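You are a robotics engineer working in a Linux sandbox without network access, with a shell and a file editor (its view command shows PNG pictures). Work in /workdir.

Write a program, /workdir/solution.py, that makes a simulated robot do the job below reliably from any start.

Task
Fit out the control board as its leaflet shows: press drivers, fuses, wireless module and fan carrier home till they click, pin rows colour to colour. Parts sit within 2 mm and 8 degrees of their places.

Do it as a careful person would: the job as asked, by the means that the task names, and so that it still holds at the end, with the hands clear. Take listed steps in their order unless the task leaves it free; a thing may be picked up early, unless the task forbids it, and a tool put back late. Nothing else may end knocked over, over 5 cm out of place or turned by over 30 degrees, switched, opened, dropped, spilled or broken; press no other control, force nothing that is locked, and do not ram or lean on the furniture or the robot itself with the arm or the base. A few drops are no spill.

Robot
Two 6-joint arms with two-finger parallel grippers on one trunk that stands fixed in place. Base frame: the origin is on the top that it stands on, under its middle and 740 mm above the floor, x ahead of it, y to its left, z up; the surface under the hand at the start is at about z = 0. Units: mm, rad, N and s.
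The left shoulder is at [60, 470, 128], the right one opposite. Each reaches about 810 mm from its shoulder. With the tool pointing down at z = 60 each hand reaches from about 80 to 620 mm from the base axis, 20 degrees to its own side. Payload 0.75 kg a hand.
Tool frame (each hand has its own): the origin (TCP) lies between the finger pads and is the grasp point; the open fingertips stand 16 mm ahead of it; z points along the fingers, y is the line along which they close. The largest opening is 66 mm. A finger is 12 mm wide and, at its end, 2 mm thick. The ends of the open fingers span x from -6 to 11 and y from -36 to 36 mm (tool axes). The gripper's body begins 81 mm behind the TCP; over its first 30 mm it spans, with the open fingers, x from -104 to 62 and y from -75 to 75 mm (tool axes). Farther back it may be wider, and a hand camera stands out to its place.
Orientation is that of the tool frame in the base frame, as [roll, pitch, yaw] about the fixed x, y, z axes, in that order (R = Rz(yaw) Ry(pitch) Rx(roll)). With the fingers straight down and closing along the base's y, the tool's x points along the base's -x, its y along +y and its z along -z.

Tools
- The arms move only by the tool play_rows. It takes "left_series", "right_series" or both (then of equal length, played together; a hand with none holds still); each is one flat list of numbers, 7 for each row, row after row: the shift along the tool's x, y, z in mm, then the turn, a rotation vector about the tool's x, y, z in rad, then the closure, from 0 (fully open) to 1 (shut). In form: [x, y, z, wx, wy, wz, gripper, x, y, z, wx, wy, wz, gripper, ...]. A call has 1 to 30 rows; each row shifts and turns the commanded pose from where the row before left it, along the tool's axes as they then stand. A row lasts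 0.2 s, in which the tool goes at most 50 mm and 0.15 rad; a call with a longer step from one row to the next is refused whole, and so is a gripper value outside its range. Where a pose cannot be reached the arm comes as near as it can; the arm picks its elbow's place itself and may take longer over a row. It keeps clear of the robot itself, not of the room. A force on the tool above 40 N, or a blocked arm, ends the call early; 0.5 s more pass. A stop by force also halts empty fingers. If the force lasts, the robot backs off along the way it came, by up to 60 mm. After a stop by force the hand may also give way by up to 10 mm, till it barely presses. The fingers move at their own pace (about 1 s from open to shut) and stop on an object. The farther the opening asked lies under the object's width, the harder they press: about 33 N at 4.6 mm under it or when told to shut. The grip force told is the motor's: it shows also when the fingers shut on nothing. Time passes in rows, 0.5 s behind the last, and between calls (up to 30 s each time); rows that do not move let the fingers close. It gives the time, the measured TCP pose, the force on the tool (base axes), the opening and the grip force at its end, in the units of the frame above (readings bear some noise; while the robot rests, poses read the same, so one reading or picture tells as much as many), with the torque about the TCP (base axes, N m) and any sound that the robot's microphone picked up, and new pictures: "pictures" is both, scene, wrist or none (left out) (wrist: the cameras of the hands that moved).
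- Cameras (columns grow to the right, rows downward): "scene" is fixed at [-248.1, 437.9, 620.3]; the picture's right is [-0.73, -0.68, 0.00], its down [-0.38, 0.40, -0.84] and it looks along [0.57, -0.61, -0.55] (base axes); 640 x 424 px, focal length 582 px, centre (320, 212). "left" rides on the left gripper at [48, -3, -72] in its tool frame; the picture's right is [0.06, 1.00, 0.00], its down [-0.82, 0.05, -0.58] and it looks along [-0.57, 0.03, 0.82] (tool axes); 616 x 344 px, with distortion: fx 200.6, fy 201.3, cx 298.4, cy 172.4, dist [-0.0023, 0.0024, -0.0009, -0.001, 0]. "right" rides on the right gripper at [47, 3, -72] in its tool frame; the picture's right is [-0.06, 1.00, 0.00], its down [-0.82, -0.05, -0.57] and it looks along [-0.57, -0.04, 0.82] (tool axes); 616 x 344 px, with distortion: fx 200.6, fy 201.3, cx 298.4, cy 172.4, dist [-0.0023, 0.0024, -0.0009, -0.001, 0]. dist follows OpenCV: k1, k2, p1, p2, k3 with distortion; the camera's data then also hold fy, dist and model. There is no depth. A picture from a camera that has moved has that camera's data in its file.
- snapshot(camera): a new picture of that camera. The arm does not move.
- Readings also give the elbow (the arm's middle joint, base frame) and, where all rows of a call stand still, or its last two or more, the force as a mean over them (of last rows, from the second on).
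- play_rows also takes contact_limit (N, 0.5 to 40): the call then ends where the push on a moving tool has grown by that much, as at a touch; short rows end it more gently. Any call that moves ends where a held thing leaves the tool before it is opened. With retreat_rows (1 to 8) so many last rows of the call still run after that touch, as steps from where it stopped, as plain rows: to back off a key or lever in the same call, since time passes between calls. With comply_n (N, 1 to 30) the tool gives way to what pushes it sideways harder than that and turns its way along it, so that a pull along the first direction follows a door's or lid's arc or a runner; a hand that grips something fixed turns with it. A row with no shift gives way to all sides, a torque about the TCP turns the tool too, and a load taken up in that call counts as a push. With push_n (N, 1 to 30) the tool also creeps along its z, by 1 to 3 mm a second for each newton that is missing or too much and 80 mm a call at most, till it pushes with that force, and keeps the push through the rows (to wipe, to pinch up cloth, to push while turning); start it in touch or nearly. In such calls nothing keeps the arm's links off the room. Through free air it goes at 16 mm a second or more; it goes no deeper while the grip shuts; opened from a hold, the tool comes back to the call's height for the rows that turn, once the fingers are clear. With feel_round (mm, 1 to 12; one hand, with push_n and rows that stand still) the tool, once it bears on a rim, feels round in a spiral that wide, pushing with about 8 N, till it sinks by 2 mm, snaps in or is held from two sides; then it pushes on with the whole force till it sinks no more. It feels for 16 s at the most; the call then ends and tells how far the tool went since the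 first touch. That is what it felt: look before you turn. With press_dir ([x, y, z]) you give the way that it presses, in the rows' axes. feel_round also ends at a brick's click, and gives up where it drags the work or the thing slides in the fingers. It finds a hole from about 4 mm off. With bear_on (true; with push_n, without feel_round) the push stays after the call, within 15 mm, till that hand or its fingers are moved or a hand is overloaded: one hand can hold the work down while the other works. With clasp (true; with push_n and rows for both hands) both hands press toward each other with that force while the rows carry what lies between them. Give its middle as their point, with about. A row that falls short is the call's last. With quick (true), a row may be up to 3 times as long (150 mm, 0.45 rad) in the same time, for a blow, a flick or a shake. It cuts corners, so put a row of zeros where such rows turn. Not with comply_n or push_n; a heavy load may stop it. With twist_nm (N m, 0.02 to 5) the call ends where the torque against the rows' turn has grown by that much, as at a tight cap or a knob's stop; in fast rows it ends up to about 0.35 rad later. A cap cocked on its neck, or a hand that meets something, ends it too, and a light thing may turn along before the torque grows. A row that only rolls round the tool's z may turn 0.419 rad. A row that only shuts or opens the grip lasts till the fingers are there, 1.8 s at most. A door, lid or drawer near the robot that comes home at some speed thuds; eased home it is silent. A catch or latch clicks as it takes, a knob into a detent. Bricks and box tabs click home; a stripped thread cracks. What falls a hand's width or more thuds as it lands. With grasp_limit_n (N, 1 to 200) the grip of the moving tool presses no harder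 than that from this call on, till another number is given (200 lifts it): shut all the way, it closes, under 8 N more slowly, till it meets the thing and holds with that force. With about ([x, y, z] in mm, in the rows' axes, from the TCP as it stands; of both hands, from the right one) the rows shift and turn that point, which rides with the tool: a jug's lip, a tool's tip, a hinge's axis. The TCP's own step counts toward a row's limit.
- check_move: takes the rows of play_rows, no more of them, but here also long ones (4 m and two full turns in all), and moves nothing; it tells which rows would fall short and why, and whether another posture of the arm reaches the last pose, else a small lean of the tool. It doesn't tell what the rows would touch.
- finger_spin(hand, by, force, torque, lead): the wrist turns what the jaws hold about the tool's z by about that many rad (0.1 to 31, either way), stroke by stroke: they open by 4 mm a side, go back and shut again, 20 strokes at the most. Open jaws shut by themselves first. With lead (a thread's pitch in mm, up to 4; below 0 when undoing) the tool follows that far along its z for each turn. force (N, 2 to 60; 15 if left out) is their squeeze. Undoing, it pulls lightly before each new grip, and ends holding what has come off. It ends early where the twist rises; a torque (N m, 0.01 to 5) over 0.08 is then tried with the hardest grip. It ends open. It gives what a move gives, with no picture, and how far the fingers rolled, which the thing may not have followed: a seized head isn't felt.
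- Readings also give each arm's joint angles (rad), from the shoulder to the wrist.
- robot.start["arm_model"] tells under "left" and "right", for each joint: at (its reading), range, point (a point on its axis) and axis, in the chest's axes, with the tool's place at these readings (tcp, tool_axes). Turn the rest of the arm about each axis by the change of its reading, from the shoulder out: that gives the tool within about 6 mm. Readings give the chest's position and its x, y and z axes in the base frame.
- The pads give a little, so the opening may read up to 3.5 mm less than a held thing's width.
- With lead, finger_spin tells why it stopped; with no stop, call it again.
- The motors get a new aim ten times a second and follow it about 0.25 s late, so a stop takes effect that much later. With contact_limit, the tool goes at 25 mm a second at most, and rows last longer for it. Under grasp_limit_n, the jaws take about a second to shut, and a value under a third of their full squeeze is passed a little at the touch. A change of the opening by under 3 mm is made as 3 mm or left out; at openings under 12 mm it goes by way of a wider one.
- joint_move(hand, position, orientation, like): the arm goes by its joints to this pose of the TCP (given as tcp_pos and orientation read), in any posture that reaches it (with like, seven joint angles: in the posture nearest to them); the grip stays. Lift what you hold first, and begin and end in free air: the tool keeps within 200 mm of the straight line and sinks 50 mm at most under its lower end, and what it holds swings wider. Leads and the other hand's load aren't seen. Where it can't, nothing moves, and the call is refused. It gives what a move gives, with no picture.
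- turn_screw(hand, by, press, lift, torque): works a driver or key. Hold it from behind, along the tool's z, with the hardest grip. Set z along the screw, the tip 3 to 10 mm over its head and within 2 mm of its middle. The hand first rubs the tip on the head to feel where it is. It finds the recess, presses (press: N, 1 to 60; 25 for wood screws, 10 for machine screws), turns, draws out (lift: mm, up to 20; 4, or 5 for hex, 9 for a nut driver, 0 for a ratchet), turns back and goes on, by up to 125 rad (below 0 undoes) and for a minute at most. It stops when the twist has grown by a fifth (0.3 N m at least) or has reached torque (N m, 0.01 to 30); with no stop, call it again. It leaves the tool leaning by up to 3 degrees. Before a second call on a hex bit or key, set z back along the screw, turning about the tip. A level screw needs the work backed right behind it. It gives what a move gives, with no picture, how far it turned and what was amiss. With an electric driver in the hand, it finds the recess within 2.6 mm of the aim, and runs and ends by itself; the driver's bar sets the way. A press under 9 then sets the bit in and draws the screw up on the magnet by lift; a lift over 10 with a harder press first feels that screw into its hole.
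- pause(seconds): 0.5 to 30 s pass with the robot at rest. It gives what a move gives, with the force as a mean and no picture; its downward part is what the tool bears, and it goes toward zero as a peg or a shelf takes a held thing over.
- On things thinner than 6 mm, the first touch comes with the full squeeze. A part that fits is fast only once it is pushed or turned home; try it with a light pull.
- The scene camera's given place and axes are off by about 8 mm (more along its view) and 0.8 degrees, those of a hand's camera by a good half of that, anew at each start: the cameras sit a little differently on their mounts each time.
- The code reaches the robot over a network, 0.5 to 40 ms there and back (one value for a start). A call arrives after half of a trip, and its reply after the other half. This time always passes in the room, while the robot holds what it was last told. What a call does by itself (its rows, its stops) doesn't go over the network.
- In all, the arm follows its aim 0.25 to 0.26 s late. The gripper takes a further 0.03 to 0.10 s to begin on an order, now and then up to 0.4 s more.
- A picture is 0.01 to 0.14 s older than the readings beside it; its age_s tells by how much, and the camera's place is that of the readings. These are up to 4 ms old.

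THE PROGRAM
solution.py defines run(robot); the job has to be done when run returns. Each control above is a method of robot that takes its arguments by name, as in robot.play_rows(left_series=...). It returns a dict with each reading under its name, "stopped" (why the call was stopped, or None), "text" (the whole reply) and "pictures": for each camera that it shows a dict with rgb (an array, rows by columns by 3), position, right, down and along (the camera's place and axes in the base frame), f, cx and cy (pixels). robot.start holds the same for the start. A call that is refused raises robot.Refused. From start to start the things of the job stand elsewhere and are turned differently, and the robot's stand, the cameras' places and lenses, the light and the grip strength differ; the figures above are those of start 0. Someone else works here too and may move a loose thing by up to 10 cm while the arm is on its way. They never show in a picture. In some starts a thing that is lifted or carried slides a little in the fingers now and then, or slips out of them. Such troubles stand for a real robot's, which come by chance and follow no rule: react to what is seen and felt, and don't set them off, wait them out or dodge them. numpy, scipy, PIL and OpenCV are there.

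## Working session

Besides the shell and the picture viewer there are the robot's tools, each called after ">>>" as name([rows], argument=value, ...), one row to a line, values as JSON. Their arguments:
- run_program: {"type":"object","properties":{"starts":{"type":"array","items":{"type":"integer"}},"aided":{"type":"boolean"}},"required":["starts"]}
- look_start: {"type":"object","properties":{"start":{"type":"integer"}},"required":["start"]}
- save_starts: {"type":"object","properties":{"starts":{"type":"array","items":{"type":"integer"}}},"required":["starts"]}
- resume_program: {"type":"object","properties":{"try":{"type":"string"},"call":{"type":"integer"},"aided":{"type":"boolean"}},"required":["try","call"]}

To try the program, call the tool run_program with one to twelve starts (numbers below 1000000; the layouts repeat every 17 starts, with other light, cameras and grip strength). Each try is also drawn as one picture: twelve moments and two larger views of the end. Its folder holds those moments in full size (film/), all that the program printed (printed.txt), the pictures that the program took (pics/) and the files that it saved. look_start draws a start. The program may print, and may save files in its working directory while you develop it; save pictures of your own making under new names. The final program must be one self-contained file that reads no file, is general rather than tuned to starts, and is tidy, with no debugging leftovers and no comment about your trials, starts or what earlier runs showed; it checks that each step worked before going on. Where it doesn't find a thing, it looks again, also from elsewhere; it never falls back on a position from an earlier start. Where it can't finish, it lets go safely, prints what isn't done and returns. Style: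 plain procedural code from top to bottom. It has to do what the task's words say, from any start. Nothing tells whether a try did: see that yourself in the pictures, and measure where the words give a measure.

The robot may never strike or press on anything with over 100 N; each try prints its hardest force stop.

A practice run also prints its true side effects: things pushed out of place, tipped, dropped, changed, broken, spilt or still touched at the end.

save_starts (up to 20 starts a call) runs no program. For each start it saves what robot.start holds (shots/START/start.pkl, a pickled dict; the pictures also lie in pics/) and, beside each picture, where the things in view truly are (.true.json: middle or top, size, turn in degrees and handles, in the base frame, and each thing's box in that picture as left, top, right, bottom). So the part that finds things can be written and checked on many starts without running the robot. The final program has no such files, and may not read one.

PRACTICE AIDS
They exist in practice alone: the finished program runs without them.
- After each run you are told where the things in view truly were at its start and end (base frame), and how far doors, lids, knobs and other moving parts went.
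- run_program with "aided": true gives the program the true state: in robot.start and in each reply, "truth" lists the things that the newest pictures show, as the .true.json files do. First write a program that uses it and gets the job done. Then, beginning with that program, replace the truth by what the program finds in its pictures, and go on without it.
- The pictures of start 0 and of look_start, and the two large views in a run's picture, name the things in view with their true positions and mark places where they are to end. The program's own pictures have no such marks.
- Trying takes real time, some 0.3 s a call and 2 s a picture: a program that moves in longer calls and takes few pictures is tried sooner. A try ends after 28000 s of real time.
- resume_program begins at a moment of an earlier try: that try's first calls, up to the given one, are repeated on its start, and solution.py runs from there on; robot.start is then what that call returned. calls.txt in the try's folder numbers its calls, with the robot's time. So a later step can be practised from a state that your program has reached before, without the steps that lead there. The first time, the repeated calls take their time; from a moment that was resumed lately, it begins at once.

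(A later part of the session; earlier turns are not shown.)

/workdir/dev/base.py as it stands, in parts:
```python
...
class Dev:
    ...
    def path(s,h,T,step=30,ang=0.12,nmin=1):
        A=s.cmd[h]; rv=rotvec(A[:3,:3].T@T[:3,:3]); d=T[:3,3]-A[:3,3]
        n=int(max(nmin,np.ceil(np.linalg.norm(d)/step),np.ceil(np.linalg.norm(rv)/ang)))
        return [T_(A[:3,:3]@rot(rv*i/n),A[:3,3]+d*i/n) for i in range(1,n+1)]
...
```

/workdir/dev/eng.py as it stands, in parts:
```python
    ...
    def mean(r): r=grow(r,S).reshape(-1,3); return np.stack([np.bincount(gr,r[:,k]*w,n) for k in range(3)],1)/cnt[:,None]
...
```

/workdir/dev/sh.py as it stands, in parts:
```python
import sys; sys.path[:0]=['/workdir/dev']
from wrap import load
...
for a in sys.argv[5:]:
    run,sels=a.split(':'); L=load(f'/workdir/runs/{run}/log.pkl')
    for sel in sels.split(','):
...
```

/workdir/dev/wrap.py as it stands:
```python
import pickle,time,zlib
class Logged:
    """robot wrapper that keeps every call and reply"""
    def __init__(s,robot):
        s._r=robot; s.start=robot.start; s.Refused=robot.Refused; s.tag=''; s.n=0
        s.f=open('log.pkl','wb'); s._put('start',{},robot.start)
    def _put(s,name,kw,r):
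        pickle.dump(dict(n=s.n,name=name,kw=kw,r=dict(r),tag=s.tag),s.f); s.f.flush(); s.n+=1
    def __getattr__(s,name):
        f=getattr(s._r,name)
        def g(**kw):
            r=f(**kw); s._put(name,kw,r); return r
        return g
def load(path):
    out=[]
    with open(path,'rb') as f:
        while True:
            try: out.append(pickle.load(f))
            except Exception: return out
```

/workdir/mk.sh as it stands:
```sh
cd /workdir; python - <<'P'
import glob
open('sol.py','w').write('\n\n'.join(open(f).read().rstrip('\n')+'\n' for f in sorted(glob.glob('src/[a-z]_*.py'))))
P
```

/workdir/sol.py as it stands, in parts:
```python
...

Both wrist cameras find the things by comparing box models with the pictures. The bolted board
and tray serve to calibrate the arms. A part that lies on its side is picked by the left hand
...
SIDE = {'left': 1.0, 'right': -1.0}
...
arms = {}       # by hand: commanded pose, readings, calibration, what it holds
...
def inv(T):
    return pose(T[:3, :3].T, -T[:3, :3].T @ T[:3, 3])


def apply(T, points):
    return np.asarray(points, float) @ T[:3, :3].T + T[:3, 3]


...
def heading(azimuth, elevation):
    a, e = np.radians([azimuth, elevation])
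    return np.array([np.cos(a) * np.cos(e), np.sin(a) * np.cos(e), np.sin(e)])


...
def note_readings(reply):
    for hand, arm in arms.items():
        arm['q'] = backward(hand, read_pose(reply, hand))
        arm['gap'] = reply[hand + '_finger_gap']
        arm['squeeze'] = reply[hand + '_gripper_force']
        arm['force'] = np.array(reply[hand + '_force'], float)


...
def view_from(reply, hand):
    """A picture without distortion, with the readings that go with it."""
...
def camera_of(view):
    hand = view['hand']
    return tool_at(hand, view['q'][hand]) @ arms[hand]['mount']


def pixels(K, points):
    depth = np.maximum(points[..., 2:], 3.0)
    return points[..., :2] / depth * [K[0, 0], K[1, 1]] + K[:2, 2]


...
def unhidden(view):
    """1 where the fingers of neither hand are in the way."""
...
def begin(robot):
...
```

View /workdir/v/a.png

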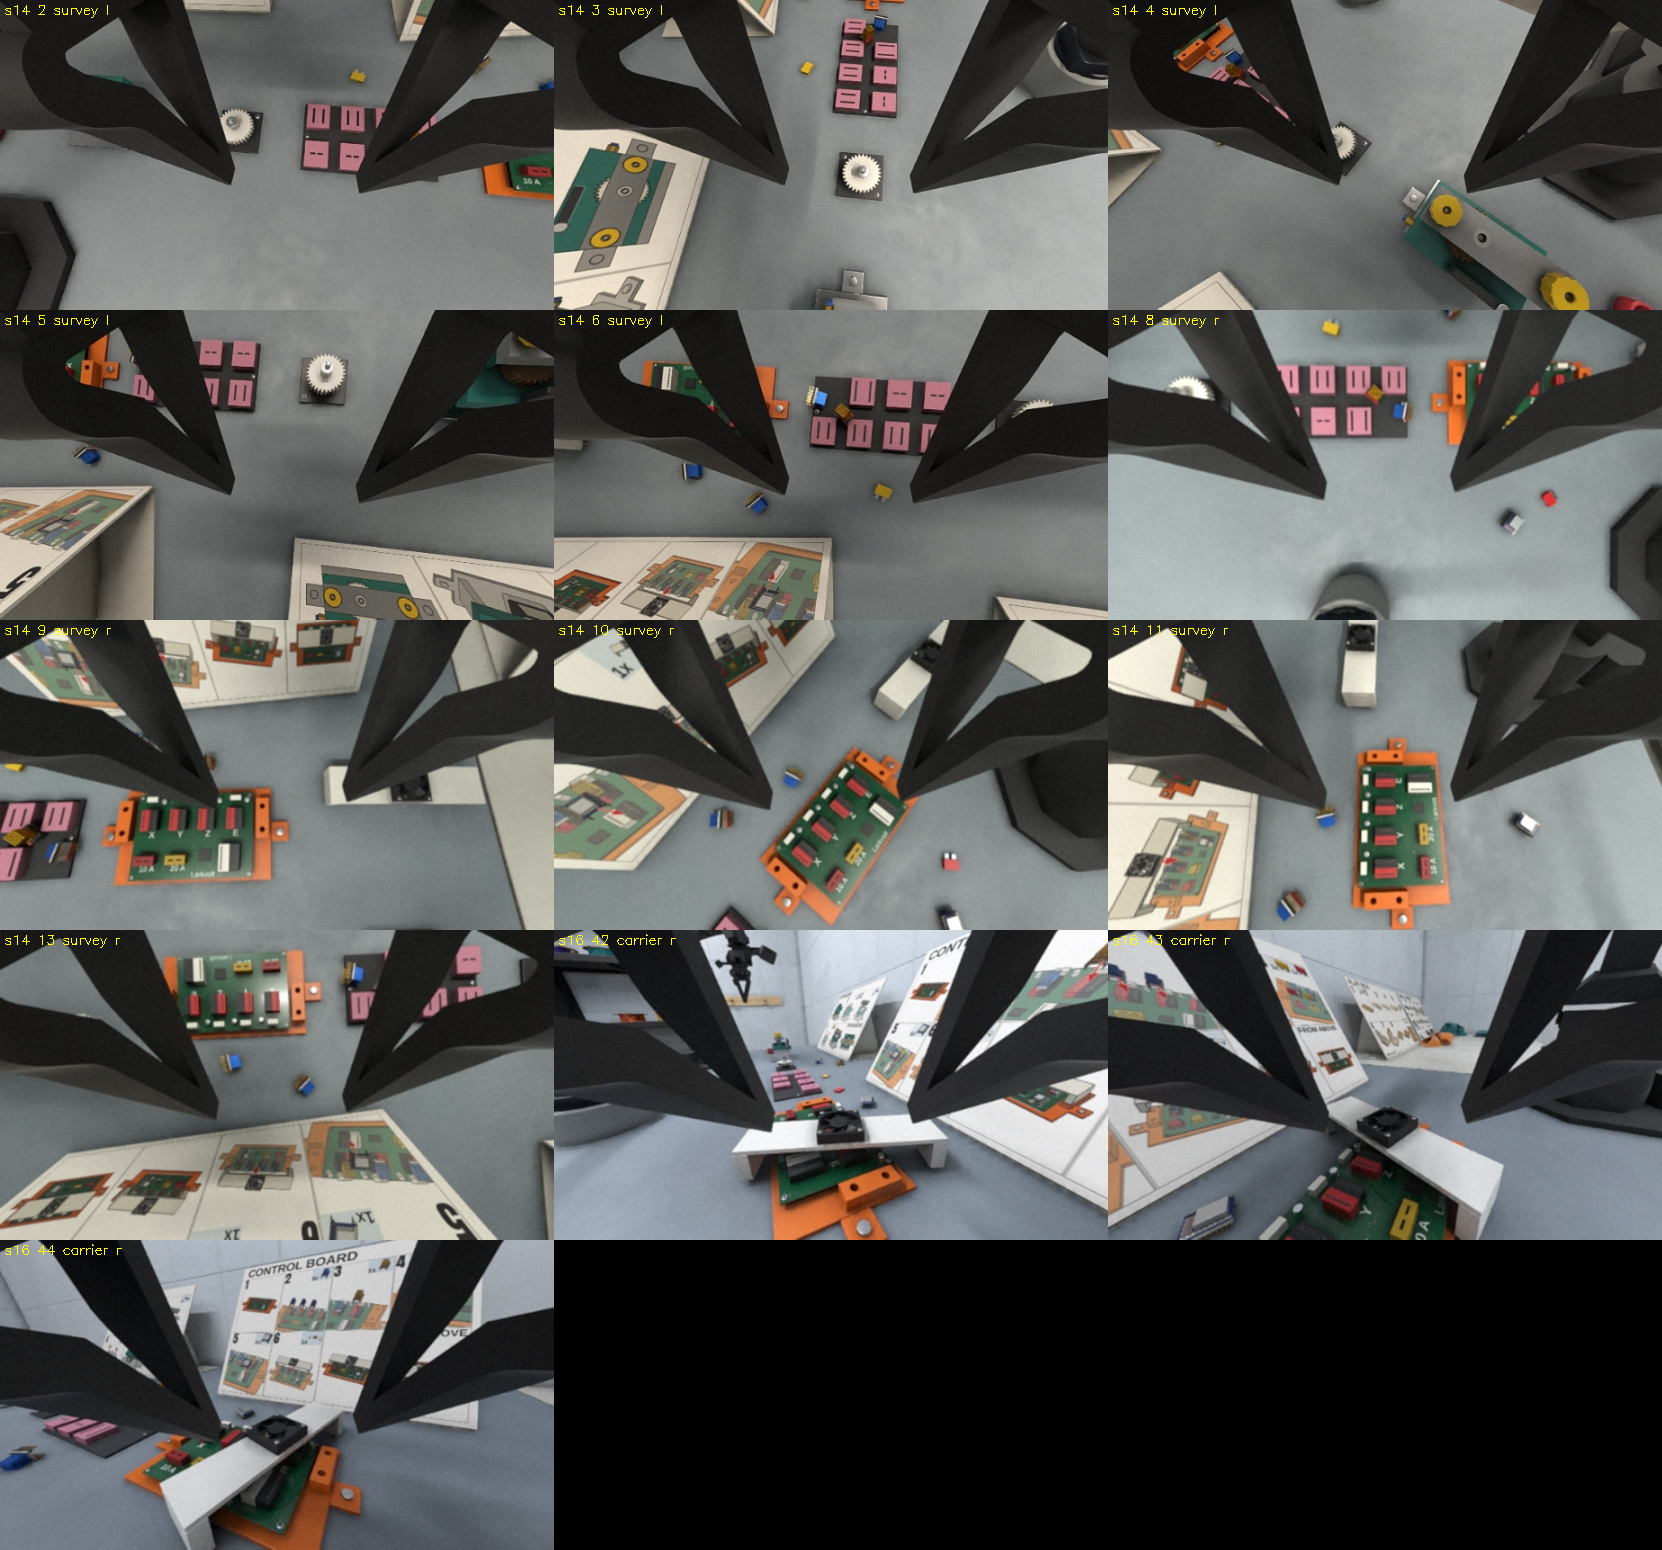

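```bash
cd /workdir; cat > src/b_models.py <<'E'
# ---------------------------------------------------------------- what the things look like

(TABLE, ORANGE, GREEN, RED, BLACK, WHITE, YELLOW, PINK, BLUE, GOLD, NAVY, STEEL, BRASS) = range(13)

# Colour against that of the table, least and most brightness of a face, spread of the hue.
COLOURS = np.array([
    [1.00, 1.00, 1.00, 0.50, 1.35, 0.035], [1.68, 0.83, 0.42, 0.35, 1.30, 0.10],
    [0.36, 0.61, 0.44, 0.45, 1.60, 0.10], [1.45, 0.42, 0.41, 0.30, 1.40, 0.13],
    [0.41, 0.36, 0.35, 0.20, 1.25, 0.09], [1.85, 1.72, 1.58, 0.50, 1.30, 0.05],
    [1.62, 1.25, 0.33, 0.35, 1.30, 0.10], [1.55, 0.92, 1.12, 0.35, 1.30, 0.07],
    [0.27, 0.56, 1.06, 0.30, 1.60, 0.13], [1.25, 0.86, 0.17, 0.30, 1.70, 0.12],
    [0.36, 0.45, 0.78, 0.35, 1.40, 0.10], [1.25, 1.14, 1.08, 0.50, 1.80, 0.04],
    [1.00, 0.85, 0.55, 0.35, 1.80, 0.12]])


def blocks(colour, xs, ys, length, width, z0, z1):
    """A group of equal boxes, one at each x and y."""
    return [[x - length / 2, y - width / 2, z0, x + length / 2, y + width / 2, z1, colour]
            for x in np.atleast_1d(xs) for y in np.atleast_1d(ys)]


def spaced(count, pitch):
    return (np.arange(count) - (count - 1) / 2) * pitch


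def both(a):
    return np.array([-a, a])
E
cat > dev/shapes.py <<'E'
from sol import *
def socket(p,colour,x,ys,l,w,n,row,z0,z1):
    ys=np.atleast_1d(ys)
    return [blocks(colour,x,ys+w/4,l,w/2,z0,z1),blocks(BLACK,x,ys-w/4,l,w/2,z0,z1),blocks(BLACK,x+spaced(n,p['pitch']),ys+row/2,p['hh'],p['hh'],z1,z1+.02)]
def board(p):
    ys=spaced(4,p['sp']); z=p['pz']
    return ([blocks(ORANGE,p['fx'],0,p['fl'],p['fw'],0,p['fz']),blocks(GREEN,0,0,p['pl'],p['pw'],z-1.6,z),blocks(BLACK,0,0,p['pl']-3,p['pw']-3,p['fz'],z-1.6)]
      +socket(p,RED,p['sx'],ys,p['sl'],p['sw'],8,p['srow'],z,p['sz'])+socket(p,WHITE,p['wx'],p['wy'],p['wl'],p['ww'],10,p['wrow'],z,p['wz'])
      +[blocks(WHITE,p['kx'],ys,p['kl'],p['kw'],z,p['kz']),blocks(BLACK,p['cx'],p['cy'],p['cs'],p['cs'],z,p['cz'])]
      +[g for c,y in((RED,p['hy1']),(YELLOW,p['hy2'])) for g in(blocks(c,p['hx'],y,p['hl'],p['hw'],z,p['hz']),blocks(BLACK,p['hx'],y+both(p['sd']),p['slw'],p['sll'],p['hz'],p['hz']+.02))]
      +[g for s in(1,-1) for g in(blocks(ORANGE,p['ox'],s*p['oy'],p['ol'],p['ow'],p['fz'],p['oz']),blocks(ORANGE,p['tx'],s*p['ty'],p['tw'],p['tw'],0,p['tz']),blocks(BLACK,p['hox']+both(p['hd']),s*p['hoy'],p['hs'],p['hs'],p['oz'],p['oz']+.02))])
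def tray(p):
    ys=spaced(4,p['sp']); z=p['bz']
    return [blocks(BLACK,p['px'],0,p['pl'],p['pw'],0,p['pz'])]+[blocks(PINK,p['bx'],y,p['bl'],p['bw'],p['pz'],z) for y in ys]+[blocks(PINK,-p['bx'],y,p['bl'],p['bw'],p['pz'],z) for y in ys[1:]]+[
      blocks(BLACK,p['bx'],np.add.outer(ys,both(p['dr'])).ravel(),p['dl'],p['dw'],z,z+.02),blocks(BLACK,-p['bx'],ys[1]+both(p['mr']),p['ml'],p['dw'],z,z+.02),
      blocks(BLACK,-p['bx'],np.add.outer(ys[2:],both(p['fr'])).ravel(),p['fw'],p['fl'],z,z+.02)]
def driver(p,sink,plate):
    r=p['row']/2; t=p['h']+p['t']
    return [blocks(RED,0,r,p['l'],p['hw'],0,p['h']),blocks(BLACK,0,-r,p['l'],p['hw'],0,p['h']),blocks(plate,0,0,p['l'],p['w'],p['h'],t),
      blocks(sink,p['sx'],0,p['sl'],p['sw'],p['s0'],p['s1']),blocks(sink,p['sx'],spaced(4,p['fp']),p['sl']+.04,p['fw'],p['f0'],p['s1']+.02),
      blocks(BRASS,spaced(8,p['pitch']),both(r),p['pw'],p['pw'],-p['pin'],0),blocks(BLACK,p['sx'],0,p['cl'],p['cl'],t,p['s0'])]
def module(p):
    r=p['row']/2; t=p['h']+p['t']
    return [blocks(WHITE,0,r,p['l'],p['hw'],0,p['h']),blocks(BLACK,0,-r,p['l'],p['hw'],0,p['h']),blocks(NAVY,0,0,p['l'],p['w'],p['h'],t),
      blocks(WHITE,0,p['tr'],p['l'],p['tw'],t,p['tz']),blocks(BLACK,0,-p['tr'],p['l'],p['tw'],t,p['tz']),
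      blocks(STEEL,p['sx'],0,p['sl'],p['sw'],t,p['s1']),blocks(BRASS,p['ax'],0,p['al'],p['aw'],t,t+.05),
      blocks(BRASS,spaced(10,p['pitch']),both(r),p['pw'],p['pw'],-p['pin'],0)]
def fuse(p,c): return [blocks(c,0,0,p['t'],p['w'],0,p['h']),blocks(STEEL,0,both(p['sd']),p['bt'],p['bw'],-p['bl'],0)]
def carrier(p):
    return [blocks(WHITE,0,0,p['l'],p['w'],p['z0'],p['z1']),blocks(WHITE,0,both(p['ly']),p['ll'],p['lw'],0,p['z0']),blocks(BLACK,0,0,p['fs'],p['fs'],p['z1'],p['fz']),
      blocks(WHITE,both(p['px']),both(p['py']),p['ps'],p['ps'],-p['pl'],0)]
PAR=dict(
 board=dict(fx=-1,fl=111,fw=187.8,fz=3.8,pl=100.6,pw=144.5,pz=11.5,sx=17.5,sp=34,sl=24.5,sw=19.4,sz=20.5,srow=13.2,pitch=2.6,hh=1.7,wx=-26.4,wy=-46.1,wl=29.6,ww=24.7,wz=20.3,wrow=18.5,
  kx=42.5,kl=6.2,kw=13.2,kz=19,cx=-24.5,cy=-14.9,cs=13.8,cz=13.3,hx=-27.5,hy1=52.2,hy2=16.2,hl=10,hw=23,hz=20.3,sd=4.6,slw=1.8,sll=5.9,ox=17.4,oy=83.8,ol=48,ow=16,oz=16.5,tx=-.6,ty=104,tw=23.6,tz=4,hox=17.3,hoy=83.8,hd=14,hs=5.9),
 tray=dict(px=0,pl=92,pw=172,pz=4,sp=46,bx=27,bl=36,bw=32,bz=14,dr=6.35,dl=21,dw=2.5,mr=8.9,ml=26,fr=4.6,fw=1.8,fl=6),
 driver=dict(row=12.7,h=2.5,t=1.6,l=20.3,w=15.2,hw=2.5,sx=0,sl=14,sw=12,s0=5,s1=17,fp=2.7,fw=1.4,f0=7,pitch=2.54,pw=.7,pin=6,cl=8),
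 module=dict(row=17.8,h=2.5,t=1.6,l=25.4,w=20.3,hw=2.5,tr=8.9,tw=2.5,tz=4.6,sx=-3,sl=16,sw=14,s1=8.5,ax=9,al=5,aw=12,pitch=2.54,pw=.7,pin=6),
 fuse=dict(t=5,w=19,h=12.3,sd=4.6,bt=.8,bw=5.2,bl=6.5),
 carrier=dict(l=44,w=180,z0=28,z1=32,ly=84,ll=44,lw=12,fs=40,fz=42,px=14,py=84,ps=5,pl=6))
def groups(kind,PAR):
    return dict(board=lambda:board(PAR['board']),tray=lambda:tray(PAR['tray']),module=lambda:module(PAR['module']),carrier=lambda:carrier(PAR['carrier']),
      blue=lambda:driver(PAR['driver'],BLUE,WHITE),gold=lambda:driver(PAR['driver'],GOLD,BLACK),red=lambda:fuse(PAR['fuse'],RED),yellow=lambda:fuse(PAR['fuse'],YELLOW))[kind]()
FAMILY=dict(board='board',tray='tray',module='module',carrier='carrier',blue='driver',gold='driver',red='fuse',yellow='fuse')
E
cat > src/c_see.py <<'E'
# ---------------------------------------------------------------- models

CORNERS = np.array(list(itertools.product((0, 1), repeat=3)))
DIRECTIONS = np.array([heading(137.508 * i, np.degrees(np.arcsin((i + 0.5) / 40 - 1))) for i in range(80)])
models = {}


def corners_of(boxes):
    return boxes[:, None, :3] * (1 - CORNERS) + boxes[:, None, 3:6] * CORNERS


def surface_points(boxes, count):
    """Evenly spread points on the boxes: place, normal and colour."""
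    sizes = boxes[:, 3:6] - boxes[:, :3]
    areas = sizes.prod(1)[:, None] / sizes
    counts = np.diff(np.round(np.r_[0, np.cumsum(np.repeat(areas, 2))] * count / areas.sum() / 2))
    rows = []
    for (box, k, side), n in zip(itertools.product(boxes, range(3), (0, 1)), counts.astype(int)):
        i = np.arange(n) + 0.5
        part = np.roll(np.c_[np.full(n, side), i / max(n, 1), (i * 0.618034) % 1], k, axis=1)
        normal = np.eye(3)[k] * (2 * side - 1)
        rows.append(np.c_[box[:3] + part * (box[3:6] - box[:3]) + 0.005 * normal,
                          np.tile(np.r_[normal, box[6]], (n, 1))])
    return np.vstack(rows), 2 * areas.sum() / count


def box_model(groups):
    boxes = np.array([box for group in groups for box in group], float)
    group = np.repeat(np.arange(len(groups)), [len(g) for g in groups])
    low, high = boxes[:, :3].min(0), boxes[:, 3:6].max(0)
    return dict(boxes=boxes, group=np.r_[0, (3 * group[:, None] + [1, 2, 3]).ravel()],
                middle=(low + high) / 2, radius=np.linalg.norm(high - low) / 2)


def build_model(groups, count):
    """Boxes, and surface points with the directions from which each is seen."""
    model = box_model(groups)
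    boxes = model['boxes']
    points, area = surface_points(boxes, count)
    seen = []
    for d in DIRECTIONS + 1e-4:
        a, b = (boxes[:, :3] - points[:, None, :3]) / d, (boxes[:, 3:6] - points[:, None, :3]) / d
        enter, leave = np.minimum(a, b).max(2), np.maximum(a, b).min(2)
        seen.append(~((enter < leave) & (leave > 0)).any(1) | (points[:, 3:6] @ d < 0))
    keep = (np.array(seen) & (DIRECTIONS @ points[:, 3:6].T > 0)).any(0)
    model.update(points=points[keep, :3].astype(np.float32), normals=points[keep, 3:6].astype(np.float32),
                 colours=points[keep, 6].astype(int), seen=np.array(seen, np.float32)[:, keep] * area)
    return model


def window(view, model, T, pad):
    """The part of the picture that the model covers at T (camera frame)."""
    uv = pixels(view['K'], apply(T, corners_of(model['boxes']).reshape(-1, 3)))
    size = view['rgb'].shape[1::-1]
    return np.r_[np.clip(uv.min(0) - pad, 0, size), np.clip(uv.max(0) + pad + 1, 0, size)].astype(int)


def rays(view, win, fine):
    K = view['K']
    u, v = (win[k] - 0.5 + (np.arange((win[k + 2] - win[k]) * fine) + 0.5) / fine for k in (0, 1))
    x, y = np.meshgrid((u - K[0, 2]) / K[0, 0], (v - K[1, 2]) / K[1, 1])
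    return np.dstack([x, y, np.ones_like(x)]).astype(np.float32)


def render(view, model, T, win, fine):
    """Face numbers (0 for none) and depths of the model at T (camera frame)."""
    boxes = model['boxes']
    inverse = [1 / (c + np.float32(1e-9))
               for c in cv2.split(cv2.transform(rays(view, win, fine), T[:3, :3].T.astype(np.float32)))]
    corners = apply(T, corners_of(boxes))
    uv = (pixels(view['K'], corners) - win[:2] + 0.5) * fine
    low, high = np.maximum(uv.min(1) - 1, 0).astype(int), np.maximum(uv.max(1) + 2, 0).astype(int)
    sides = (boxes[:, :6] - np.tile(inv(T)[:3, 3], 2)).astype(np.float32)
    face, depth = np.zeros(inverse[0].shape, np.int32), np.full(inverse[0].shape, 1e4, np.float32)
    for i in np.nonzero(corners[..., 2].min(1) > 3)[0]:
        part = np.s_[low[i, 1]:high[i, 1], low[i, 0]:high[i, 0]]
        a, b = ([sides[i, k + j] * inverse[k][part] for k in range(3)] for j in (0, 3))
        enter = [np.minimum(a[k], b[k]) for k in range(3)]
        near = np.maximum(np.maximum(enter[0], enter[1]), enter[2])
        far = np.minimum(np.minimum(np.maximum(a[0], b[0]), np.maximum(a[1], b[1])), np.maximum(a[2], b[2]))
        hit = (near < far) & (near < depth[part])
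        np.copyto(depth[part], near, where=hit)
        np.copyto(face[part], 3 * i + np.where(near == enter[2], 3, 1 + (near == enter[1])), where=hit,
                  casting='unsafe')
    return face, depth


def blur(image, sigma):
    return cv2.GaussianBlur(image, (0, 0), sigma) if sigma > 0 else image


# ---------------------------------------------------------------- colours

def hue_and_light(rgb):
    logs = np.log(rgb + np.float32(0.06))
    return (np.stack([logs[..., 0] - logs[..., 2], logs[..., 1] - (logs[..., 0] + logs[..., 2]) / 2], -1),
            np.log(rgb.mean(-1) + np.float32(0.06)))


def table_colour(views):
    """The most common colour of the table top in these pictures."""
    samples = []
    for view in views:
        C = camera_of(view)
        d = rays(view, np.r_[0, 0, view['rgb'].shape[1::-1]], 1)[::4, ::4] @ C[:3, :3].T
        P = C[:3, 3] + d * C[2, 3] / np.maximum(-d[..., 2:], 1e-3)
        samples.append(view['rgb'][::4, ::4][(unhidden(view)[::4, ::4] > 0) & (np.abs(P[..., 0] - 250) < 180)
                                             & (np.abs(P[..., 1]) < 400)])
    samples = np.vstack(samples).astype(np.float32)
    for _ in range(3):
        middle = np.median(samples, axis=0)
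        samples = samples[np.linalg.norm(hue_and_light(samples / middle)[0], axis=1) < 0.1]
    return middle


def likeness(view):
    """How much each pixel looks like each of the colours, from 0 to 1."""
    hue, light = hue_and_light(blur(view['rgb'].astype(np.float32), 0.5) / arms[view['hand']]['table'])
    maps = []
    for row in COLOURS.astype(np.float32):
        own, _ = hue_and_light(row[:3])
        darkest, brightest = hue_and_light(row[3:5, None] * row[:3])[1]
        strong = np.linalg.norm(own) > 0.4
        along = np.clip(hue @ own / (own @ own), 0.6, 1.35)[..., None] if strong else 1
        off = ((hue - along * own) ** 2).sum(-1) / row[5] ** 2
        off += ((light - np.clip(light, darkest, brightest)) / 0.12) ** 2
        maps.append(1 / (1 + off / 6) ** 3)
    return np.array(maps, np.float32)
E
sh mk.sh; cat > dev/common.py <<'E'
import sys; sys.path[:0]=['/workdir','/workdir/dev']
import sol
from sol import *
import pickle,types,time,os,json
from wrap import load
np.set_printoptions(precision=2,suppress=True,linewidth=170)
RUNS=['007_start0','007_start3']+['008_start%d'%s for s in(4,5,6,8,9,13,14,16)]
def tile(ims,cols,name):
    h=max(i.shape[0] for i in ims); w=max(i.shape[1] for i in ims)
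    ims=[cv2.copyMakeBorder(np.ascontiguousarray(i),0,h-i.shape[0],0,w-i.shape[1],cv2.BORDER_CONSTANT) for i in ims]
    while len(ims)%cols: ims.append(np.zeros_like(ims[0]))
    cv2.imwrite(name,np.vstack([np.hstack(ims[i:i+cols]) for i in range(0,len(ims),cols)]))
def open_run(run):
    L=load(f'/workdir/runs/{run}/log.pkl'); begin(types.SimpleNamespace(start=L[0]['r'])); V=[]
    for e in L[1:]:
        if 'left_tcp_pos' in e['r']: note_readings(e['r'])
        for h in e['r'].get('pictures') or {}:
            if h in SIDE: v=view_from(e['r'],h); v['tag']=e['tag']; v['n']=e['n']; V.append(v)
    return L,V
def overlay(view,model,T,sc=3,pad=10,win=None,label=''):
    win=window(view,model,T,pad) if win is None else win
    if win[2]-win[0]<2 or win[3]-win[1]<2: return np.zeros((10,10,3),np.uint8)
    lab,z=render(view,model,T,win,sc)
    im=cv2.resize(np.ascontiguousarray(view['rgb'][win[1]:win[3],win[0]:win[2],::-1]),None,fx=sc,fy=sc,interpolation=cv2.INTER_CUBIC)
    e=np.zeros(lab.shape,bool); e[:,:-1]|=lab[:,1:]!=lab[:,:-1]; e[:-1]|=lab[1:]!=lab[:-1]
    im[e]=(im[e]*0.45+np.array([255,255,0])*0.55).astype(np.uint8); im=np.ascontiguousarray(im[::-1,::-1])
    cv2.putText(im,label,(2,12),0,0.4,(0,255,255),1); return im
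E
cat > dev/t3.py <<'E'
from common import *
ims=[]
for run in RUNS:
    L,V=open_run(run)
    for h in SIDE:
        arms[h]['table']=table_colour([v for v in V if v['tag']=='survey' and v['hand']==h])
    print(run,[arms[h]['table'] for h in SIDE],[table_colour([v]).astype(int).tolist() for v in V if v['tag']=='survey'][:5])
    if run in sys.argv:
        for v in [V[1],V[7],[v for v in V if v['tag']=='part6'][0]]:
            t=time.time(); M=likeness(v); k=M.argmax(0); c=np.clip(COLOURS[:,:3]*125,0,255)[k]; c[M.max(0)<0.15]=(255,0,255); c[unhidden(v)==0]=0
            ims+=[v['rgb'][::-1,::-1,::-1],c[::-1,::-1,::-1].astype(np.uint8),cv2.cvtColor((M[0]*255).astype(np.uint8),cv2.COLOR_GRAY2BGR)[::-1,::-1]]
tile(ims,3,'/workdir/v/a.png')
E
python dev/t3.py 008_start14 008_start16
```

```text
007_start0 [array([127., 136., 134.], dtype=float32), array([124., 135., 137.], dtype=float32)] [[139, 148, 146], [127, 135, 134], [117, 126, 124], [116, 124, 123], [121, 130, 128]]
007_start3 [array([126., 132., 136.], dtype=float32), array([128., 134., 139.], dtype=float32)] [[132, 139, 143], [117, 123, 127], [115, 121, 124], [132, 138, 142], [127, 132, 137]]
008_start4 [array([144., 144., 138.], dtype=float32), array([155., 158., 153.], dtype=float32)] [[147, 148, 142], [148, 148, 142], [143, 144, 139], [161, 160, 154], [130, 129, 124]]
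008_start5 [array([142., 151., 157.], dtype=float32), array([130., 137., 141.], dtype=float32)] [[140, 149, 154], [140, 149, 154], [148, 158, 164], [154, 163, 169], [137, 147, 152]]
008_start6 [array([135., 141., 148.], dtype=float32), array([118., 127., 135.], dtype=float32)] [[137, 143, 150], [142, 149, 156], [127, 134, 141], [141, 148, 155], [128, 134, 141]]
008_start8 [array([121., 128., 133.], dtype=float32), array([116., 116., 117.], dtype=float32)] [[128, 135, 141], [119, 126, 131], [120, 127, 132], [120, 126, 131], [110, 116, 121]]
008_start9 [array([155., 166., 165.], dtype=float32), array([155., 161., 158.], dtype=float32)] [[165, 177, 176], [152, 163, 162], [145, 156, 154], [159, 170, 168], [143, 153, 152]]
008_start13 [array([124., 136., 138.], dtype=float32), array([127., 135., 134.], dtype=float32)] [[125, 137, 139], [120, 131, 133], [121, 133, 136], [129, 140, 142], [126, 137, 139]]
008_start14 [array([129., 132., 130.], dtype=float32), array([139., 147., 146.], dtype=float32)] [[133, 136, 135], [140, 143, 141], [125, 129, 127], [121, 124, 122], [110, 112, 110]]
008_start16 [array([161., 166., 177.], dtype=float32), array([141., 151., 165.], dtype=float32)] [[169, 176, 187], [164, 169, 181], [165, 172, 183], [145, 150, 160], [134, 140, 150]]
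```

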